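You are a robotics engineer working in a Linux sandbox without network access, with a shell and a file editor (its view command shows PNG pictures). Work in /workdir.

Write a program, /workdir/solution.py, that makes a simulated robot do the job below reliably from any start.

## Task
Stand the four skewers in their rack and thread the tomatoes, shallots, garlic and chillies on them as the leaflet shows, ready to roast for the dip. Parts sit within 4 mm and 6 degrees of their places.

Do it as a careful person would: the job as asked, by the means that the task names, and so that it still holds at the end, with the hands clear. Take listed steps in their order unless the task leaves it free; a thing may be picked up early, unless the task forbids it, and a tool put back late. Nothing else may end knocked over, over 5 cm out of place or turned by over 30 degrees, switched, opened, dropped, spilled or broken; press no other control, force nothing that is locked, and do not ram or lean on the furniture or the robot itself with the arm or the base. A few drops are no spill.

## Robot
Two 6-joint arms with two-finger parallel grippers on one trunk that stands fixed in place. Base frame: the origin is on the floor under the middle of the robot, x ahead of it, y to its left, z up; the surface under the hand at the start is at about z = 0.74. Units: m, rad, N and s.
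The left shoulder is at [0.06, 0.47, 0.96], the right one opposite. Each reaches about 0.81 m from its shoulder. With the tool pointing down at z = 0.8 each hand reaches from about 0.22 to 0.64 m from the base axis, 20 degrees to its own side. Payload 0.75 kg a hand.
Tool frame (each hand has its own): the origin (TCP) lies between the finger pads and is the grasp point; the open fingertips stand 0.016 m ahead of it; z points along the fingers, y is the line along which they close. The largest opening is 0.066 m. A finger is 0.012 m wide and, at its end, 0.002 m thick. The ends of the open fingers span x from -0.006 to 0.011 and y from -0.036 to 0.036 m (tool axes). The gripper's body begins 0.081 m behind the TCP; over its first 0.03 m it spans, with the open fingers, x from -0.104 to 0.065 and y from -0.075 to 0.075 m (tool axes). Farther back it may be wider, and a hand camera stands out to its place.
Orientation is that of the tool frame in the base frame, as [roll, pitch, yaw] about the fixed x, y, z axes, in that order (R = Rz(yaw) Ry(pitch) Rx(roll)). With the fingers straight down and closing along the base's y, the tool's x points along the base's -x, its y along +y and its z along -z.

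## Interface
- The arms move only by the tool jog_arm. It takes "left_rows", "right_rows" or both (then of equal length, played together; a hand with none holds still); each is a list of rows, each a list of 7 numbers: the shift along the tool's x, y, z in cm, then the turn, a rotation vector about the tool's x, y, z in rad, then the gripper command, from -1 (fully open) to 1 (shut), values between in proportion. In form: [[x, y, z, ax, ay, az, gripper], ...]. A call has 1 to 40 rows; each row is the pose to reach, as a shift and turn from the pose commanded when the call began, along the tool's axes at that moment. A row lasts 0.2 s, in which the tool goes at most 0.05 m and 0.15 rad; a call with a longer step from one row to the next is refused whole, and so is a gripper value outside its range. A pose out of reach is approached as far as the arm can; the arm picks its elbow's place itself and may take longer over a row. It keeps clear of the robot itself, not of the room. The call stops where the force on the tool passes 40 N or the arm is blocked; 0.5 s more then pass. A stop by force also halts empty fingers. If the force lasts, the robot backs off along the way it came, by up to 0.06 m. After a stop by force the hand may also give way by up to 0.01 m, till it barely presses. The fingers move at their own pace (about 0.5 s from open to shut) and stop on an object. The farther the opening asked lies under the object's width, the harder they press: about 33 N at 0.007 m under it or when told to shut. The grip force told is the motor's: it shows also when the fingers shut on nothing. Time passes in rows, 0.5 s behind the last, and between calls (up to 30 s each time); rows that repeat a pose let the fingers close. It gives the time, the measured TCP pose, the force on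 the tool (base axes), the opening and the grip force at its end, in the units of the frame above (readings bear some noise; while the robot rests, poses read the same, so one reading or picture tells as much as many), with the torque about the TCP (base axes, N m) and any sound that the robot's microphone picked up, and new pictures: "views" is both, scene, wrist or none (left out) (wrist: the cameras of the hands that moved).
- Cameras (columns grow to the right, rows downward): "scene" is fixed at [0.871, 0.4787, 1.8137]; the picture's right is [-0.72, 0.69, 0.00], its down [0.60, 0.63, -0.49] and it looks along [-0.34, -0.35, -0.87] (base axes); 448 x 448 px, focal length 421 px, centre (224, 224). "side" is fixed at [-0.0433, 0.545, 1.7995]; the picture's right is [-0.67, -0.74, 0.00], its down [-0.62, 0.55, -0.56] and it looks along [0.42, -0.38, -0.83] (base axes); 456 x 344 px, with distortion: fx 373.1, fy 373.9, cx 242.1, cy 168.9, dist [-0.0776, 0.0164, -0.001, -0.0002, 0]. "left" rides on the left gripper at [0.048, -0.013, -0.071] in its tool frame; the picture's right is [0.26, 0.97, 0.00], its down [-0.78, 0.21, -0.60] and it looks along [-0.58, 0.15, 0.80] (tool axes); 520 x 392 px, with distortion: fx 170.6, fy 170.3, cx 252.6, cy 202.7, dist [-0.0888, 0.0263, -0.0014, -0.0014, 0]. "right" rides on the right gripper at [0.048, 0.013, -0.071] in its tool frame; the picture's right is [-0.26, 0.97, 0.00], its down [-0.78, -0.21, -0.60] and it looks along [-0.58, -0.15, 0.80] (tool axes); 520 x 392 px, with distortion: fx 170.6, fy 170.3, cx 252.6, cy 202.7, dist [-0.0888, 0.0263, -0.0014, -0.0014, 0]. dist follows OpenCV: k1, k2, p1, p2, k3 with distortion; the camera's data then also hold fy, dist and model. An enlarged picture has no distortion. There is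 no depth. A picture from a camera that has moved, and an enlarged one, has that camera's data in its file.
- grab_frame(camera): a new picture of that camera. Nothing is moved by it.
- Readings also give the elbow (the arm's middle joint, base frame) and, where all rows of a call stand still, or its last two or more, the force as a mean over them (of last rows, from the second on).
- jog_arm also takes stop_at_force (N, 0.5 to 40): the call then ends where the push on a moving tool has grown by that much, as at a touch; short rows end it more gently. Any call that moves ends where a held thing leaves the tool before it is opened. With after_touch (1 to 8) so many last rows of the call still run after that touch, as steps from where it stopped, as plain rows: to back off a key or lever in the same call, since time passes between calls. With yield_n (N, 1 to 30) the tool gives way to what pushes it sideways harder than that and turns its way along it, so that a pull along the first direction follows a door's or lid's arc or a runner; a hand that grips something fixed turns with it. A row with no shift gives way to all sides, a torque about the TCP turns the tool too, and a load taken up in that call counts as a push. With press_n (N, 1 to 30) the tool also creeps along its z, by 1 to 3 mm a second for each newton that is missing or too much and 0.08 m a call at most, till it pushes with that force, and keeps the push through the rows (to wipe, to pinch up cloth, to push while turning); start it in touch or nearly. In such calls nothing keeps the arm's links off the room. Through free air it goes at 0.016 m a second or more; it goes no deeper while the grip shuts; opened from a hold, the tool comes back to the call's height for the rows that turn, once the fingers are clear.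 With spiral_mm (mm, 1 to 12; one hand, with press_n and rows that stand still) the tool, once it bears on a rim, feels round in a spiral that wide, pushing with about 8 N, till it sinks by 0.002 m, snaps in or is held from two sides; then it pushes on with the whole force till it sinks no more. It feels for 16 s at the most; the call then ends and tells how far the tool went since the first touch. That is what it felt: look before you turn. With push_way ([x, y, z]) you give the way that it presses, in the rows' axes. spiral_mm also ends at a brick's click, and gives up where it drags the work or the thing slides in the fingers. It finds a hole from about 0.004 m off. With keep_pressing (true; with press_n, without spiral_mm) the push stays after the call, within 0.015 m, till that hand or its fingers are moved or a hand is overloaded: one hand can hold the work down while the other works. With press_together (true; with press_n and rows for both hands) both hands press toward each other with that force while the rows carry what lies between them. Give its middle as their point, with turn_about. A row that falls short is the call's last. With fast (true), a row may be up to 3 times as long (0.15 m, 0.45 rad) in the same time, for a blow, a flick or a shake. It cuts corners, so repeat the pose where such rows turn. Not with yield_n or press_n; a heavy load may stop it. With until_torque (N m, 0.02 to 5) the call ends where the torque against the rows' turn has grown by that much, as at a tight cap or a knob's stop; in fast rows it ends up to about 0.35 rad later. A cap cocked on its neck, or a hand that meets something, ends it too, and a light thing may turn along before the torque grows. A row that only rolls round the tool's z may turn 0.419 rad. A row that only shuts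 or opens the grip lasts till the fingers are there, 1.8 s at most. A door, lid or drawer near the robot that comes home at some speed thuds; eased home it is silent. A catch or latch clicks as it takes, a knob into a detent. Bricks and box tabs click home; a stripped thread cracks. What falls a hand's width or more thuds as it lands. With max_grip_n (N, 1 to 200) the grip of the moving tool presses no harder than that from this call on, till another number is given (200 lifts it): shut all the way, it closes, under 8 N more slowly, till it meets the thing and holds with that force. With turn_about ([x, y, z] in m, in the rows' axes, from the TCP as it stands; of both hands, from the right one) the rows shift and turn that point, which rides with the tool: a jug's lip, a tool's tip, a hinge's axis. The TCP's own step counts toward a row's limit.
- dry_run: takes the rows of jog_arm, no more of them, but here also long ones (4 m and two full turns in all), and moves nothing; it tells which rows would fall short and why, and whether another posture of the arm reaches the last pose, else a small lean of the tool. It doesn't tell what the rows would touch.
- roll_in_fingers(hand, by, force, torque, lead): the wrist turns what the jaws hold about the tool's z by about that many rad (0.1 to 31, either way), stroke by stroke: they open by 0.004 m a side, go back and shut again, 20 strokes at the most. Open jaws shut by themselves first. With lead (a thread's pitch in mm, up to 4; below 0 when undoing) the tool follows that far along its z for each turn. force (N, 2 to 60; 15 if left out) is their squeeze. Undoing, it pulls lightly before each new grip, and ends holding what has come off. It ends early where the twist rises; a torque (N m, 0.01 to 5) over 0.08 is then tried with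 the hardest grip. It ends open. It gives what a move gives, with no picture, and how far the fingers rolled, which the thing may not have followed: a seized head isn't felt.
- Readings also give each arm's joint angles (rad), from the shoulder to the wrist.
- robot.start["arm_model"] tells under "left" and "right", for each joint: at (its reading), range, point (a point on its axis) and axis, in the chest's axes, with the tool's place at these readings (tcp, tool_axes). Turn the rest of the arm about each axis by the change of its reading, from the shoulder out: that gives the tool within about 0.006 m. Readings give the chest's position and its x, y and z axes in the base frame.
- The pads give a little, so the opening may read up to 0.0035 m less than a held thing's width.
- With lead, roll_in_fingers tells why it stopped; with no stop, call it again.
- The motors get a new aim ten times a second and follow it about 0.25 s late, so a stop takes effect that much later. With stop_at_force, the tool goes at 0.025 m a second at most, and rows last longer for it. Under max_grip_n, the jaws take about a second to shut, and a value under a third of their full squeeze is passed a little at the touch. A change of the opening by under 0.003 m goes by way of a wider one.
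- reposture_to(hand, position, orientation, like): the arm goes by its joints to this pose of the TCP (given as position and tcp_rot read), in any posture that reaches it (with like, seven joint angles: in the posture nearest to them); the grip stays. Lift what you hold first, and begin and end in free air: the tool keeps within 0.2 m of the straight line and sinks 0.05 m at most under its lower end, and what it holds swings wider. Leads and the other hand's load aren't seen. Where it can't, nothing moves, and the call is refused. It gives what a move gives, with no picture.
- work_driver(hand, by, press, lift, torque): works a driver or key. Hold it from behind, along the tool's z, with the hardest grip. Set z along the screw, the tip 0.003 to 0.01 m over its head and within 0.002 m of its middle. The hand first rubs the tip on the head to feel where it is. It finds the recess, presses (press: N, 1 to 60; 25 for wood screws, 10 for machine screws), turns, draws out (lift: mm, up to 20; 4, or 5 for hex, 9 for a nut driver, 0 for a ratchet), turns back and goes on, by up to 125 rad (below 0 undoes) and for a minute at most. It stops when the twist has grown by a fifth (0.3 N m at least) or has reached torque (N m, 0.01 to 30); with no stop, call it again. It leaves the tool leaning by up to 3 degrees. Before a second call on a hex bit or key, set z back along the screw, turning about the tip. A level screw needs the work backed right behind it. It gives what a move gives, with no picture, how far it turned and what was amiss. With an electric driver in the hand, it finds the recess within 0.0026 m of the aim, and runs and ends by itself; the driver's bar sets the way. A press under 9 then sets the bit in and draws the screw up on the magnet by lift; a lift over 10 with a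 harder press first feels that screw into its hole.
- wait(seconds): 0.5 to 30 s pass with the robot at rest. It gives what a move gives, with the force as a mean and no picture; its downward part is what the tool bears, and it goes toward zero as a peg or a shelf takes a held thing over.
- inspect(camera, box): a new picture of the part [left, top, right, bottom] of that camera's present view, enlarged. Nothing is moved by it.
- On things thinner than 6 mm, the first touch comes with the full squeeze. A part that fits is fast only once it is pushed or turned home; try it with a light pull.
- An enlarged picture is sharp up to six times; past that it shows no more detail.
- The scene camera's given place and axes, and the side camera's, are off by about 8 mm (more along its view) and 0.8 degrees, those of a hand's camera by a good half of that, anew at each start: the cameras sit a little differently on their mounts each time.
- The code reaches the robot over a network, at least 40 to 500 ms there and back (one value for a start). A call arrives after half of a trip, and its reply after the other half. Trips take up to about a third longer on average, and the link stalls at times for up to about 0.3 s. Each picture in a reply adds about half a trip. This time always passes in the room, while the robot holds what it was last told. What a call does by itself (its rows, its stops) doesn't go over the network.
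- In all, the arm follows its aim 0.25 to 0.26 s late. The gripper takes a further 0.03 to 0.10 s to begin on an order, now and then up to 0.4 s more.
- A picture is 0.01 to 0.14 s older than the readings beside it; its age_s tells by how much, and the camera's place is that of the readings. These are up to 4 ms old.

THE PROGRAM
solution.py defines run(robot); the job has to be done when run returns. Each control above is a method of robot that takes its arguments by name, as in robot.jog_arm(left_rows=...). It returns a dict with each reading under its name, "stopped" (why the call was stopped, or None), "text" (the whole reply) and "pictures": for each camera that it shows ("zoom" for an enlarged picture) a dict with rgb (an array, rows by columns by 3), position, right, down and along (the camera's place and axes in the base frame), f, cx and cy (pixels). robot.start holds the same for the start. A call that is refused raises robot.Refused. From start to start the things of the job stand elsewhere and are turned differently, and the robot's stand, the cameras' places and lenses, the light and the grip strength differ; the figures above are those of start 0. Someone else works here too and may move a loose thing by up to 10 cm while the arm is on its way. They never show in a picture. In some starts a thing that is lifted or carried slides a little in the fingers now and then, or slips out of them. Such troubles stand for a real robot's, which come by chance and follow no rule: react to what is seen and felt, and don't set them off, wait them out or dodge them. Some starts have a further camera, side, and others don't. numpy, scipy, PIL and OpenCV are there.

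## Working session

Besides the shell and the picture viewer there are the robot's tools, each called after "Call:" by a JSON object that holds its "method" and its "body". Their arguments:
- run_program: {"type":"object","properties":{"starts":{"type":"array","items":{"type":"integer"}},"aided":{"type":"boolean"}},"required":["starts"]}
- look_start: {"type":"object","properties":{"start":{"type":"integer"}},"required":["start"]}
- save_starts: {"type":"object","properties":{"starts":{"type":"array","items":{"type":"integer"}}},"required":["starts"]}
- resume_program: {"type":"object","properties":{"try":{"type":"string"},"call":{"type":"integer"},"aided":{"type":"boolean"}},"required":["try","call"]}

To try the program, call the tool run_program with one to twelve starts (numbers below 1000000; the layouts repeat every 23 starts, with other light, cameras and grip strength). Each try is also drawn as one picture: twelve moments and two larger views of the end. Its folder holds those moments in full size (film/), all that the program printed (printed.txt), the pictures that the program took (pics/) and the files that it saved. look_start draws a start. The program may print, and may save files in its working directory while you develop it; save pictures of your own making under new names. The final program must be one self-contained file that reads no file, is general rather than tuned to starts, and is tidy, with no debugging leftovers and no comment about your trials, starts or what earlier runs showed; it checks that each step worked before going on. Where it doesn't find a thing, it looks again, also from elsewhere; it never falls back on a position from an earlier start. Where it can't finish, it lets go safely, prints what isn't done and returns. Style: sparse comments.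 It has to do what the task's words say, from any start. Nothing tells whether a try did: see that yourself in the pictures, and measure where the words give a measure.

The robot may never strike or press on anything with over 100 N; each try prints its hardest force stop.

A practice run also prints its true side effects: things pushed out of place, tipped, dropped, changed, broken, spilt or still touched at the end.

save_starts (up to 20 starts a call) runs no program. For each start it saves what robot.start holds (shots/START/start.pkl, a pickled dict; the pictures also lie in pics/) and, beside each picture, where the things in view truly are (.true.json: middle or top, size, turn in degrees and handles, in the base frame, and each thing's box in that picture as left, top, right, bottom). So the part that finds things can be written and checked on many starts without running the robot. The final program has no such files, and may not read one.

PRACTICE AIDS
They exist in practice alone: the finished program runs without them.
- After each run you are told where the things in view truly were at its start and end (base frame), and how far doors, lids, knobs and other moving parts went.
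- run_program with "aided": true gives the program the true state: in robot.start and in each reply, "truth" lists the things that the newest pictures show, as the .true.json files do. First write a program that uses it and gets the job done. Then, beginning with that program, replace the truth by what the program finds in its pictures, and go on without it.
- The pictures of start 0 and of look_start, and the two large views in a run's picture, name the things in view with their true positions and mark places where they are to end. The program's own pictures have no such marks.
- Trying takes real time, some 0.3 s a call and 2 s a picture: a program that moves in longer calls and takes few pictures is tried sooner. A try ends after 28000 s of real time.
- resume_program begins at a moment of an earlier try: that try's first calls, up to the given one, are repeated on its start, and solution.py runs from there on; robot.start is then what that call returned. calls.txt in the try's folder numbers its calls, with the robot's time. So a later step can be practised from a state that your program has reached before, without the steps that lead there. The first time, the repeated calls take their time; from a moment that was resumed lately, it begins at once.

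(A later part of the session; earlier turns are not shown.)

View /workdir/tmp/o.png

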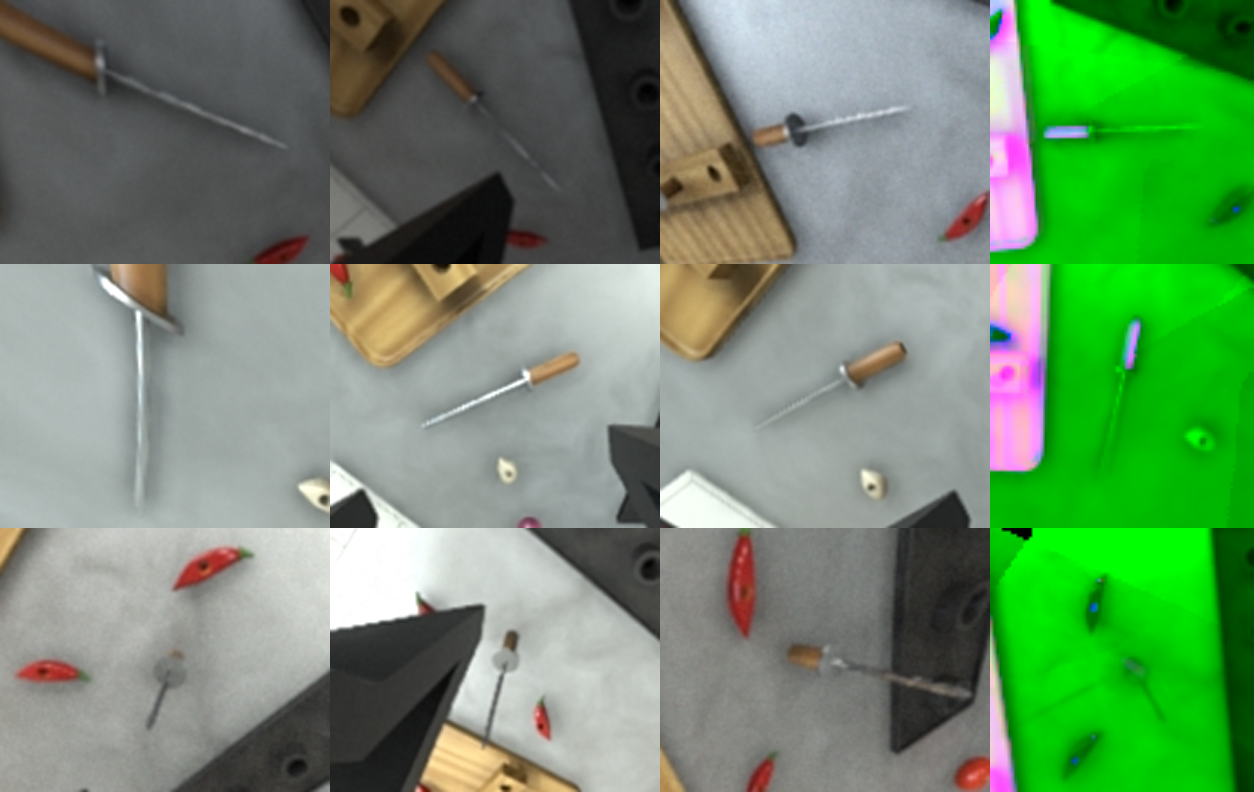

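```bash
cd /workdir && dev/build.sh && wc -l parts/*.py && cat parts/70_plan.py
```

```text
2351 solution.py
   106 parts/10_kin.py
   205 parts/20_arm.py
   289 parts/30_vision.py
    61 parts/40_models.py
    18 parts/41_shapes.py
    32 parts/42_fixtures.py
   162 parts/50_calib.py
   102 parts/55_layout.py
   152 parts/60_scene.py
   369 parts/70_plan.py
   799 parts/80_job.py
  2295 total


AZIMUTHS, TILTS = rad(np.arange(0, 360, 10)), rad([-12, 0, 10, 20, 28, 35, 42, 50])
AZIMUTH, TILT = lattice(AZIMUTHS, TILTS).T
HOVER, SWEEP = 0.045, 0.014
LEAN, HALF_TIPPED = rad(25), np.cos(rad(66))
Grips = namedtuple('Grips', 'pose width cost nudge')
Grip = namedtuple('Grip', 'cost arm pose widest opening use')
Goal = namedtuple('Goal', 'point yaw lift skewer')
DIRECT, INDIRECT, NUDGE, SWEEPS = 'direct', 'indirect', 'nudge', (-1, 1)


def grips_of(thing):
    """Tool poses in a thing's own frame, the width that each grips, how poor a grip it is,
    and whether it is only fit to nudge the thing into line with the fingers."""
    kind = thing.kind
    axes = tool_axes(AZIMUTH, TILT)
    depth = min(kind.half - 0.0025, 0.009) / (np.cos(TILT) + np.abs(np.sin(TILT)))
    if kind.pointed and thing.pose.axes[2, 2] < HALF_TIPPED:
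        depth = 0.4 * depth
    pad = np.c_[0.003 + np.sign(TILT) * np.maximum(0.006 - depth, 0), 0 * depth, 0.016 - depth]
    point = kind.grip * UP - (axes @ pad[..., None])[..., 0]
    along, across = kind.points @ heading(AZIMUTH).T, kind.points @ heading(AZIMUTH + np.pi / 2).T
    width = 2 * (np.abs(across) * (np.abs(along) < 0.013)).max(0)
    askew = np.abs(wrap(AZIMUTH, np.pi))
    cost = np.where(kind.pointed & (askew > rad(55)), np.inf, kind.fussy * np.sin(2 * askew) ** 2)
    if kind is SKEWER:
        cost += 0.6 * (TILT / rad(40)) ** 2 + 4 * ramp(TILT, rad(20), 0)
    else:
        cost += 1.5 * (TILT / rad(40)) ** 2 + 3 * ramp(TILT, rad(36), rad(50))
    grips = Grips(Pose(point, axes), width, cost, kind.pointed & (askew > rad(15)))
    return leaning_grips(thing, grips) if thing.tipped else grips


def leaning_grips(thing, grips):
    """Grips on a tipped vegetable: leaning towards the side that is to come up, or square to its flat faces."""
    own, side = thing.pose.axes, thing.next_up()
    lean = np.arccos(own[2] @ side)
    if thing.kind.pointed and np.cos(lean) < HALF_TIPPED:
        lean = wrap(lean, np.pi / 2)
    lean = np.clip(lean, -LEAN, LEAN)
    frame = expm(unit(np.cross(UP, own @ side)) * lean) @ rot(2, np.arctan2(own[1, 0], own[0, 0]))
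    point, axes = carry((np.zeros(3), frame), grips.pose)
    corners = np.repeat(lattice([-0.003, 0.009], [-1, 1], [0.016])[None], len(TILT), 0)
    corners[..., 1] *= grips.width[:, None] / 2 + 0.006
    sunk = (thing.kind.points @ own[2]).min() - point[:, 2] - (corners * axes[:, None, 2]).sum(-1).min(-1)
    point = point + axes[..., 2] * (np.maximum(sunk, 0) / np.minimum(axes[:, 2, 2], -0.3))[:, None]
    pose = carry((np.zeros(3), own.T), (point, axes))
    return grips._replace(pose=pose, cost=0.5 * grips.cost + 300 * np.maximum(sunk, 0))


def pick_from(pose, index):
    return Pose(pose[0][index], pose[1][index])


def effort(arm, pose, lift, opening, beads, shutting=False):
    """How hard it is to come down to each of these tool poses from that much higher."""
    spare = np.minimum(arm.spare(*pose), arm.spare(*lifted(pose, lift)))
    cost = np.where(spare > 0.15, 4 * ramp(spare, 1, 0.15) ** 2, np.inf)
    near = np.flatnonzero(spare > 0.15)
    pose, opening = pick_from(pose, near), np.broadcast_to(opening, len(spare))[near]
    gap = np.min([clearance(arm, lifted(pose, height), opening, beads, None, shutting) + 0.1 * height
                  for height in np.linspace(0, np.max(lift), int(np.max(lift) / 0.04) + 1)], 0)
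    cost[near] += 2 * (np.maximum(0.012 - gap, 0) / 0.012) ** 2 + 15 * ramp(gap, 0.002, -0.002)
    for posture in arm.shunned:
        cost[near] += 2 * np.exp(-(norm(arm.joints(*pose) - posture) / 0.35) ** 2)
    return cost


def pick_effort(scene, arm, thing):
    """The effort of each grip on a thing where it is, and the opening to come down with."""
    beads = scene.obstacles([thing] + (scene.stack(thing.socket) if thing.socket is not None else []))
    grips = grips_of(thing)
    pose = carry(thing.pose, grips.pose)
    margins = np.array([0.008] if thing.tipped else [0.018, 0.008])
    costs = [effort(arm, pose, HOVER, grips.width + margin, beads, True) + 0.008 / margin for margin in margins]
    return np.min(costs, 0) + grips.cost, grips.width + margins[np.argmin(costs, 0)]


def sweep_poses(thing, pose, side):
    """Where a finger slips in between a thing and a rim, and where it has pushed the thing clear."""
    way = side * unit(pose.axes[..., 1] * [1, 1, 0])
    height = max(TABLE + RIM - 0.005 + thing.kind.half - thing.point[2], 0)
    return Pose(pose.point + 0.0028 * way + height * UP, pose.axes), Pose(pose.point + SWEEP * way, pose.axes)


def sweep_effort(scene, arm, thing, side):
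    grips, beads = grips_of(thing), scene.obstacles([thing])
    first, last = sweep_poses(thing, carry(thing.pose, grips.pose), side)
    openings = grips.width + 0.008
    tall = beads[beads[:, 2] + beads[:, 3] > TABLE + RIM + 0.0045]
    costs = effort(arm, first, HOVER, openings, tall), effort(arm, last, HOVER, openings, beads, True)
    return np.max(costs, 0) + grips.cost + 2 * grips.nudge, openings


def goal_yaws(kind, goal):
    return AZIMUTHS if not kind.period else goal.yaw + np.arange(0, 6, kind.period)


def shortfall(goal, pose):
    """How far above its goal a vegetable has to be let go for the skewer's tip to clear the palm."""
    if goal.skewer is None:
        return np.zeros(pose.point.shape[:-1])
    tip = goal.skewer.point + SKEWER.length * UP
    return np.maximum(((pose.point - tip) * pose.axes[..., 2]).sum(-1) - 0.074, 0) / -pose.axes[..., 2, 2]


def goal_effort(scene, arm, thing, goal, pose, width):
    beads = scene.obstacles([thing] + (scene.stack(goal.skewer.socket) if goal.skewer else []))
    short = shortfall(goal, pose)
    return effort(arm, lifted(pose, short), goal.lift - short, width + 0.012, beads) + 50 * short


def put_effort(scene, arm, thing, goal):
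    """The effort of bringing a thing to its goal with each grip."""
    grips = grips_of(thing)
    pose = carry(Pose(goal.point, rot(2, goal.yaw)), grips.pose)
    cost = goal_effort(scene, arm, thing, goal, pose, grips.width).reshape(len(AZIMUTHS), -1)
    turns = np.round((goal_yaws(thing.kind, goal) - goal.yaw) / AZIMUTHS[1]).astype(int)
    return np.min([np.roll(cost, -turn, 0) for turn in turns], 0).ravel()


def free_places(scene, arms, thing, keep_off=(), enough=0.04):
    """Places with room for a vegetable, those first that both arms reach."""
    kind, beads = thing.kind, scene.obstacles([thing])
    points = lattice(np.arange(scene.front + 0.02, 0.6, 0.02), np.arange(-0.3, 0.45, 0.02), [0.0])
    room = (norm(points[:, None, :2] - beads[:, :2]) - beads[:, 3]).min(-1) - kind.reach
    room = np.minimum(room, points[:, 0] - scene.front + 0.02)
    for place in [scene.rack, *keep_off]:
        room = np.minimum(room, beyond(place, RACK_SIZE, points) - kind.reach - 0.01)
    far = np.max([norm((points - arm.base)[:, :2]) for arm in arms], 0)
    chosen = []
    for k in np.argsort(far - np.minimum(room / enough, 1) * enough ** 2 / 0.04):
        if room[k] > 0.012 and len(chosen) < 24 and all(norm(points[k] - p) > 0.035 for p in chosen):
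            chosen.append(points[k])
    if not chosen:
        raise Trouble('no free place to lay a %s down' % kind.name)
    return chosen + scene.floor(np.array(chosen))[:, None] * UP


class Stops:
    """Free places to lay a vegetable down on its way, and the effort of each grip at each heading there."""

    def __init__(self, scene, arms, thing, keep_off=()):
        grips, beads = grips_of(thing), scene.obstacles([thing])
        self.points = free_places(scene, arms, thing, keep_off) + thing.kind.half * UP
        self.costs = {}
        for arm in arms:
            cost = np.array([effort(arm, Pose(point + grips.pose.point, grips.pose.axes), HOVER,
                                    grips.width.min() + 0.02, beads) for point in self.points])
            cost = cost.reshape(len(cost), len(AZIMUTHS), -1)
            turned = np.stack([np.roll(cost, -turn, 1) for turn in range(len(AZIMUTHS))], 1)
            self.costs[arm] = turned.reshape(len(cost), len(AZIMUTHS), -1)


def onward(scene, arms, thing, goal, stops):
    """For each stop and heading, the effort of taking the thing up again and to its goal."""
    grips = grips_of(thing)
    extra = np.where(grips.nudge, np.inf, grips.cost)
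    if goal is None:
        return np.minimum((stops.costs[arms[0]] + extra).min(-1), 5)
    return np.min([(stops.costs[arm] + extra + put_effort(scene, arm, thing, goal)).min(-1) for arm in arms], 0)


def best_grip(thing, arm, costs, openings, use):
    grips, k = grips_of(thing), costs.argmin()
    width = grips.width.min() if thing.kind.pointed and not grips.nudge[k] else grips.width[k]
    return Grip(costs[k], arm, pick_from(grips.pose, k), width + 0.0015, openings[k], use)


def cheapest(options):
    return min(options, key=lambda option: option.cost)


def choose_grip(scene, arms, thing, goal, keep_off=()):
    """The best grip on a thing: one that takes it straight to its goal or to a stop,
    that nudges it into line, or that sweeps it off a rim."""
    kind, loose, nudge = thing.kind, thing.socket is None, grips_of(thing).nudge
    picks = [(arm, *pick_effort(scene, arm, thing)) for arm in arms]
    easiest = min((costs + 3 * nudge).min() for _, costs, _ in picks) + 12 * thing.hemmed
    if kind.pointed and loose and easiest > 4:
        sweep = cheapest(best_grip(thing, arm, *sweep_effort(scene, arm, thing, side), side)
                         for arm in arms for side in SWEEPS)
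        if sweep.cost + 2.5 < easiest:
            return sweep
    options = [best_grip(thing, arm, np.where(nudge & loose, costs + 7, np.inf), openings, NUDGE)
               for arm, costs, openings in picks]
    picks = [(arm, np.where(nudge, np.inf, costs), openings) for arm, costs, openings in picks]
    if thing.tipped:
        options += [best_grip(thing, *pick, INDIRECT) for pick in picks]
    elif goal:
        options += [best_grip(thing, arm, costs + put_effort(scene, arm, thing, goal), openings, DIRECT)
                    for arm, costs, openings in picks]
    if kind is not SKEWER and not thing.tipped and cheapest(options).cost > 5:
        stops = Stops(scene, arms, thing, keep_off)
        rest = onward(scene, arms, thing, goal, stops)[..., None]
        options += [best_grip(thing, arm, costs + (stops.costs[arm] + rest).min((0, 1)) + 4, openings, INDIRECT)
                    for arm, costs, openings in picks]
    if not np.isfinite(cheapest(options).cost):
        raise Trouble('no way to bring a %s to its place' % kind.name)
    return cheapest(options)


def choose_stop(scene, arms, arm, goal, keep_off=()):
    """Where to lay down what the arm holds."""
    thing = arm.load
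    stops = Stops(scene, arms, thing, keep_off)
    rest = onward(scene, arms, thing, goal, stops)
    places = Pose(np.repeat(stops.points, len(AZIMUTHS), 0), np.tile(rot(2, AZIMUTHS), (len(stops.points), 1, 1)))
    cost = effort(arm, carry(places, invert(arm.hold)), HOVER, arm.width + 0.016, scene.obstacles([thing]))
    best = np.argmin(cost + np.minimum(rest, 100).ravel())
    if not np.isfinite(cost[best]):
        raise Trouble('no place in reach to lay a %s down' % thing.kind.name)
    return Goal(places.point[best], yaw_of(places.axes[best]), HOVER, None)


def choose_righting(scene, arms, arm, side, keep_off=()):
    """The tool pose that lays the load down in the open with that side as far up as may be."""
    thing = arm.load
    tilt, lean = rad(lattice(np.arange(-35, 46, 5), np.arange(-50, 51, 5))).T
    own = tool_axes(0.0, tilt, lean) @ arm.hold.axes
    miss = np.arccos(np.clip(own[:, 2] @ side, -1, 1))
    cost = 12 * miss + 2 * (tilt ** 2 + lean ** 2) + 8 * thing.kind.pointed * np.abs(own[:, 2, 0])
    best = np.argsort(cost)[[0, 1, 2, 4, 8, 16, 32]]
    places = free_places(scene, arms, thing, keep_off, 0.08)[::2]
    k, azimuth, place = lattice(best, np.arange(len(AZIMUTHS)), np.arange(len(places))).T
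    axes = rot(2, AZIMUTHS[azimuth]) @ own[k]
    lowest = np.r_[thing.kind.points, moved(np.concatenate(fingers(arm.width)[::2]), invert(arm.hold))]
    points = places[place] - (axes[:, 2] @ lowest.T).min(-1)[:, None] * UP
    poses = carry((points, axes), invert(arm.hold))
    radial = (unit((points - arm.base) * [1, 1, 0]) * unit(poses.axes[..., 1] * [1, 1, 0])).sum(-1)
    cost = cost[k] + 0.1 * place + 12 * thing.kind.pointed * radial ** 2
    cost += effort(arm, poses, HOVER, arm.width + 0.01, scene.obstacles([thing]))
    if not np.isfinite(cost.min()):
        raise Trouble('no place in reach to set a %s upright' % thing.kind.name)
    note('  righting', np.degrees([tilt, lean, miss])[:, k[cost.argmin()]], points[cost.argmin()], radial[cost.argmin()], cost.min())  # dev
    return pick_from(poses, cost.argmin())


def rack_efforts(scene, arms, points, yaws):
    """How awkward the sockets of racks at these places are for threading (left) and for skewers (right)."""
    sockets = points[:, None] * [1, 1, 0] + SOCKETS[:, :1] * heading(yaws)[:, None]
    left, right = arms
    outward = np.arctan2(*(sockets - right.base)[..., 1::-1].transpose(2, 0, 1))
    along = (yaws + TIP_ANGLE if scene.mounted() else tip_heading(yaws))[:, None] + 0 * outward
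    total = 0
    for arm, azimuth, tilts, heights in ((left, along, (0, 10, 20, 28, 35), (0.87, 0.945)),
                                         (right, outward, (20, 28, 35, 42, 50), (0.825, 0.875))):
        costs = []
        for tilt in tilts:
            axes = tool_axes(azimuth, rad(tilt))
            spare = np.min([arm.spare(sockets + z * UP, axes) for z in heights], 0)
            beyond_reach = np.maximum(norm(sockets + heights[1] * UP - HAND * axes[..., 2] - arm.base) - 0.6, 0)
            costs.append(8 * ramp(spare, 1.1, 0.3) ** 2 + 150 * beyond_reach + 1.2 * ((tilt - tilts[0]) / 30) ** 2)
        total = total + np.min(costs, 0).sum(-1)
    return total


Drag = namedtuple('Drag', 'cost arm grip way blocking')


def dragged(rack, arms, shifts, steps=10):
    """The ways of a rack drawn by points that far along it; it trails like a cart."""
    grips = rack.point + arms[:, None] * heading(rack.yaw)
    yaws = [np.full(len(arms), rack.yaw)]
    for _ in range(steps):
        across = (shifts * heading(yaws[-1] + np.pi / 2)).sum(-1) / steps
        yaws.append(yaws[-1] + across * arms / (arms ** 2 + 0.08 ** 2))
    yaws = np.array(yaws).T
    grips = grips[:, None] + shifts[:, None] * np.linspace(0, 1, steps + 1)[:, None]
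    return grips - arms[:, None, None] * heading(yaws), yaws


def rack_grip(scene, arms, along, way):
    """The best grip on that socket for drawing the rack that way."""
    axes = tool_axes(AZIMUTH, TILT)
    grips = Pose([along, 0, SOCKET_TOP - 0.008] - axes @ [0.003, 0, 0.008], axes)
    beads = scene.obstacles([t for t in scene.loose(*KINDS) if beyond(way[0], RACK_SIZE, t.point) > 0.06]
                            + scene.mounted(), rack=False)
    aboard = [moved(t.kind.beads, t.pose) for t in scene.mounted()]
    ends = [carry(upright(place), grips) for place in way[::5]]
    pull = unit(ends[-1].point - ends[0].point)
    cost = (TILT / rad(40)) ** 2 + 1.5 * (1 - (ends[1].axes[..., 1] * pull).sum(-1) ** 2)
    costs = [cost + np.max([effort(arm, end, HOVER, 0.05, np.concatenate([beads] + aboard * (end is ends[0])))
                            for end in ends], 0) for arm in arms]
    side, index = np.unravel_index(np.argmin(costs), np.shape(costs))
    return costs[side][index], arms[side], pick_from(grips, index)


def choose_drag(scene, arms):
    """The drag that best brings the rack into both arms' reach, or None if it stands well."""
    rack = scene.rack
    along, x, y = lattice(SOCKETS[:, 0], *[np.arange(-0.18, 0.181, 0.015)] * 2).T
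    points, yaws = dragged(rack, along, np.c_[x, y, 0 * x])
    edge = rim(RACK_SIZE, 0, 0, 0)[::4, :3]
    outlines = points[:, ::2, None] + edge @ rot(2, -yaws[:, ::2])
    room = np.minimum(scene.over_trays(outlines), outlines[..., 0] - scene.front + 0.03).min(-1)
    free = np.flatnonzero(room[:, 1:].min(-1) > min(room[0, 0] - 0.001, 0.012))
    costs = rack_efforts(scene, arms, points[free, -1], yaws[free, -1]) + 8 * np.hypot(x, y)[free] + 3
    loose = scene.loose(*KINDS)
    spots = np.array([t.point for t in loose]).reshape(-1, 3)
    local = ((spots - points[free, :, None]) @ rot(2, yaws[free]))
    hit = outside(local, RACK_SIZE).min(1) < np.array([t.kind.reach + 0.008 for t in loose])
    costs += 1.5 * hit.sum(-1)
    as_is = rack_efforts(scene, arms, rack.point[None], np.array([rack.yaw]))[0]
    best = Drag(as_is - 6 * bool(scene.mounted()), None, None, None, None)
    for k in np.argsort(costs)[:60]:
        if costs[k] < best.cost:
            way = [Place(*place) for place in zip(points[free[k]], yaws[free[k]])]
            cost, arm, grip = rack_grip(scene, arms, along[free[k]], way)
            if costs[k] + cost < best.cost:
                best = Drag(costs[k] + cost, arm, grip, way, [t for t, h in zip(loose, hit[k]) if h])
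    note('  drag cost', best.cost)  # dev
    return best if best.arm else None


def vantage(scene, arm, point, height, near, insistence, sights):
    """A tool pose at that height that views a point along one of the sights, not far from the joint angles near."""
    axes = tool_axes(*lattice(AZIMUTHS, rad([-45, -32, -20, -10, 0, 15, 30, 45])).T)
    eye, sight = axes @ arm.eye()[0], axes @ unit(np.array([-0.14, 0, 1]))
    pose = Pose(point - eye - sight * (point[2] - height - eye[:, 2:]) / sight[:, 2:], axes)
    cost = (effort(arm, pose, 0, WIDEST, scene.obstacles([arm.load]))
            + insistence * (1 - (sight @ np.transpose(sights)).max(-1)) + 0.5 * norm(arm.joints(*pose) - near))
    if not np.isfinite(cost.min()):
        raise Trouble('a place is out of sight of the %s hand' % arm.side)
    return pick_from(pose, cost.argmin())


def asides(arm, pose):
    """Two poses in reach beside this one, from which the load does not hide what is under it."""
    ahead = np.arctan2(-pose.axes[0, 1], pose.axes[1, 1])
    radius, turn = lattice([0.035, 0.024], rad(np.arange(-90, 91, 30))).T
    points = pose.point + radius[:, None] * heading(ahead + turn) + 0.004 * UP
    spare = arm.spare(points, pose.axes)
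    good = points[spare >= min(max(arm.spare(*pose) - 0.15, 0.1), 0.85, np.sort(spare)[-2])]
    pair = np.unravel_index(norm(good - good[:, None]).argmax(), (len(good), len(good)))
    return [Pose(good[k], pose.axes) for k in pair]


def raised(arm, pose, height, spare=1):
    """The pose taken up to that height, and drawn in as far as the arm's reach asks."""
    point = pose.point + max(height - pose.point[2], 0) * UP
    inward = unit((arm.base - point + HAND * pose.axes[:, 2]) * [1, 1, 0])
    points = point + np.arange(0, 0.15, 0.005)[:, None] * inward
    spare = np.minimum(arm.spare(points, pose.axes), min(arm.spare(*pose), spare) - 1e-6)
    return Pose(points[spare.argmax()], pose.axes)


def route(scene, arm, goal, opening):
    """A clear joint path: up, across and down."""
    start = arm.pose()
    beads = scene.obstacles([arm.load])
    load = moved(arm.load.kind.beads, arm.hold) if arm.load else None
    best = -np.inf, None
    for height in (0, 0.85, 0.9, 0.95, 0.99, 1.03, 1.08):
        up, down = (arm.line(*raised(arm, end, height), start=end) for end in (start, goal))
        a, b = up[-1], down[-1]
        across = np.linspace(a, b, int(max(np.abs(b - a) / [0.06, 0.06, 0.06, 0.12, 0.12, 0.12])) + 2)
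        path = np.clip(np.r_[up[1:], across, down[-2::-1]], JOINT_MIN, JOINT_MAX)
        poses = arm.pose(np.r_[[arm.q], path])
        gaps = clearance(arm, poses, opening, beads, load)
        wanted = np.min([gaps[k] + 0.25 * norm(poses.point - poses.point[k]) for k in (0, -1)], 0)
        dip = poses.point[:, 2].min() - min(start.point[2], goal.point[2], 0.85) + 0.005
        margin = min((gaps - np.minimum(wanted, 0.025)).min() + 0.002, dip)
        if margin > best[0]:
            best = margin, path
        if margin > 0:
            break
    return best[1]
```

```bash
cd /workdir && cat parts/60_scene.py
```

```text
def moved(beads, pose):
    return np.c_[pose[0] + beads[:, :3] @ pose[1].T, beads[:, 3:]]


def upright(place):
    return Pose(place[0], rot(2, place[1]))


def rim(size, top, radius=0.003, thickness=0.0035):
    x, y = (size - thickness) / 2
    xs, ys = (np.linspace(-k, k, int(k / 0.005)) for k in (x, y))
    return np.r_[lattice(xs, [-y, y], [top - radius], [radius]), lattice([-x, x], ys, [top - radius], [radius])]


RACK_BEADS = np.r_[rim(RACK_SIZE, RIM), lattice(SOCKETS[:, 0], [0], [0.012, 0.022], [0.015])]
TRAY_BEADS = rim(TRAY_SIZE, RIM)
HOLDER_BEADS = np.concatenate([rim(HOLDER_SIZE, top, 0.006, 0.012) for top in (HOLDER_TOP, HOLDER_TOP - 0.01)])
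LEAFLET_BEADS = moved(lattice([0.012], np.linspace(-0.205, 0.205, 17), np.linspace(0, 0.29, 12), [0.015]),
                      (np.zeros(3), rot(1, rad(25))))


def tip_heading(rack_yaw):
    """Where the tips are to point; the rack looks the same from both sides, so away from the robot."""
    return wrap(rack_yaw + TIP_ANGLE + rad(45), np.pi) - rad(45)


class Thing:
    def __init__(self, kind, point, axes):
        self.kind, self.pose = kind, Pose(point, axes)
        self.socket = None
        self.lost = self.askew = self.tipped = self.hemmed = False
        self.fetches = self.mendings = self.sought = 0
        self.size = 1.0

    @property
    def point(self):
        return self.pose.point

    def next_up(self):
        """The side that is to come up next, in its own frame; turning it over takes two goes."""
        return np.array([0.0, 1.0, 0.0]) if self.pose.axes[2, 2] < -0.5 else UP

    def hulls(self, pose=None):
        return [moved(hull, pose or self.pose) for hull in self.kind.hulls]


class Scene:
    """What is known to lie where."""

    def __init__(self, views):
        self.things = []
        self.rack = find_rack(views)
        self.leaflet = find_leaflet(views)
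        self.find_fixtures(views)

    def find_fixtures(self, views):
        self.shift_rack(find_rack(views))
        self.board, self.tray = find_trays(views)
        corners = slab(*TRAY_SIZE, 0, 0)
        self.front = min(moved(corners, upright(tray))[:, 0].min() for tray in (self.board, self.tray))
        if sum(t.kind is SKEWER for t in self.mounted()) < len(SOCKETS):
            self.holder = find_holder(views, self.board)

    def shift_rack(self, place):
        """Notes the rack's new place; whatever stands on it goes with it."""
        yaw = tip_heading(place.yaw) - TIP_ANGLE
        if self.mounted():
            yaw = self.rack.yaw + wrap(place.yaw - self.rack.yaw, np.pi)
        place = Place(np.r_[place.point[:2], np.clip(place.point[2], TABLE - 0.004, TABLE + 0.004)], yaw)
        motion = carry(upright(place), invert(upright(self.rack)))
        for thing in self.mounted():
            thing.pose = carry(motion, thing.pose)
        self.rack = place

    def mounted(self):
        return [t for t in self.things if t.socket is not None]

    def loose(self, *kinds):
        return [t for t in self.things if t.socket is None and t.kind in kinds]

    def over_trays(self, points):
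        return np.minimum(beyond(self.board, TRAY_SIZE, points), beyond(self.tray, TRAY_SIZE, points))

    def floor(self, points):
        return TABLE + PLATE * (self.over_trays(points) < 0)

    def resting_height(self, kind, point):
        """The height of a vegetable's middle, unless it may lie on something."""
        gap = self.over_trays(point)
        near = min(beyond(self.rack, RACK_SIZE, point), beyond(self.holder, HOLDER_SIZE, point))
        clear = (gap > 0.012 or gap < -0.022) and near > 0.01
        return self.floor(point) + kind.half if clear else None

    def sockets(self):
        return moved(SOCKETS + SEAT * UP, upright(self.rack))

    def stack(self, socket):
        return sorted((t for t in self.things if t.socket == socket), key=lambda t: t.point[2])

    def obstacles(self, ignore=(), rack=True):
        fixed = [(TRAY_BEADS, self.board), (TRAY_BEADS, self.tray), (HOLDER_BEADS, self.holder),
                 (LEAFLET_BEADS, self.leaflet)] + [(RACK_BEADS, self.rack)] * rack
        return np.concatenate([moved(beads, upright(place)) for beads, place in fixed]
                              + [moved(t.kind.beads, t.pose) for t in self.things if t not in ignore])


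def box(xs, ys, zs):
    return lattice(xs, ys, zs) / 1000


def faces(points):
    return np.unique(ConvexHull(points).equations.round(6), axis=0).astype(np.float32)


PALM = [box((-30, 30), (-75, 75), (-125, -81)), box((-104, 0), (-24, 24), (-140, -83)),
        box((30, 67), (-36, 36), (-115, -62)), box((-48, 48), (-48, 48), (-235, -110))]
STAND_CORNER, MAST_RADIUS = np.array([0.176, 0.823]), 0.11
PALM_FACES = [faces(piece) for piece in PALM]
FINGER_FACES = [faces(BLADE + [0, 0, 0.001]), faces(KNUCKLE)]


def clearance(arm, pose, opening, beads, load=None, shutting=False):
    """Least gap between the beads and the hand, its forearm and its load, for each of many poses."""
    points, axes = pose
    opening = np.broadcast_to(opening, len(points))
    gaps = np.empty(len(points))
    q = arm.joints(points, axes)
    for k in range(0, len(points), 200):
        p, a = points[k:k + 200], axes[k:k + 200]
        wrist = p - HAND * a[..., 2]
        back = -(rot(2, q[k:k + 200, 0]) @ rot(1, q[k:k + 200, 1] + q[k:k + 200, 2]))[..., 2]
        corners = p[:, None] + np.concatenate(PALM) @ a.transpose(0, 2, 1)
        stand = corners[..., ::2] - STAND_CORNER
        low = np.min([corners[..., 2].min(-1) - TABLE - PLATE, norm(wrist[:, :2]) - MAST_RADIUS,
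                      (norm(np.maximum(stand, 0)) + np.minimum(stand.max(-1), 0)).min(-1) - 0.015], 0)
        i, j = np.nonzero(norm(beads[:, :3] - p[:, None]) < 0.11 + 2 * np.clip(beads[:, 2] - p[:, 2:] + 0.04, 0, 0.15))
        local = np.einsum('ki,kij->kj', beads[j, :3] - p[i], a[i]).astype(np.float32)
        side = np.c_[local[:, 0], np.abs(local[:, 1]) - opening[k + i] / 2, local[:, 2]]
        if shutting:
            side[:, 1] = np.maximum(side[:, 1], 0)
        gap = np.min([(side @ f[:, :3].T + f[:, 3]).max(-1, initial=-1) for f in FINGER_FACES]
                     + [(local @ f[:, :3].T + f[:, 3]).max(-1, initial=-1) for f in PALM_FACES], 0)
        offset = beads[j, :3] - wrist[i]
        along = np.clip((offset * back[i]).sum(-1), 0, FOREARM)
        gap = np.minimum(gap, norm(offset - along[:, None] * back[i]) - 0.04)
        if load is not None:
            gap = np.minimum(gap, (norm(local[:, None] - load[:, :3]) - load[:, 3]).min(-1, initial=1))
        np.minimum.at(low, i, gap - beads[j, 3])
        gaps[k:k + 200] = low
    return gaps
```

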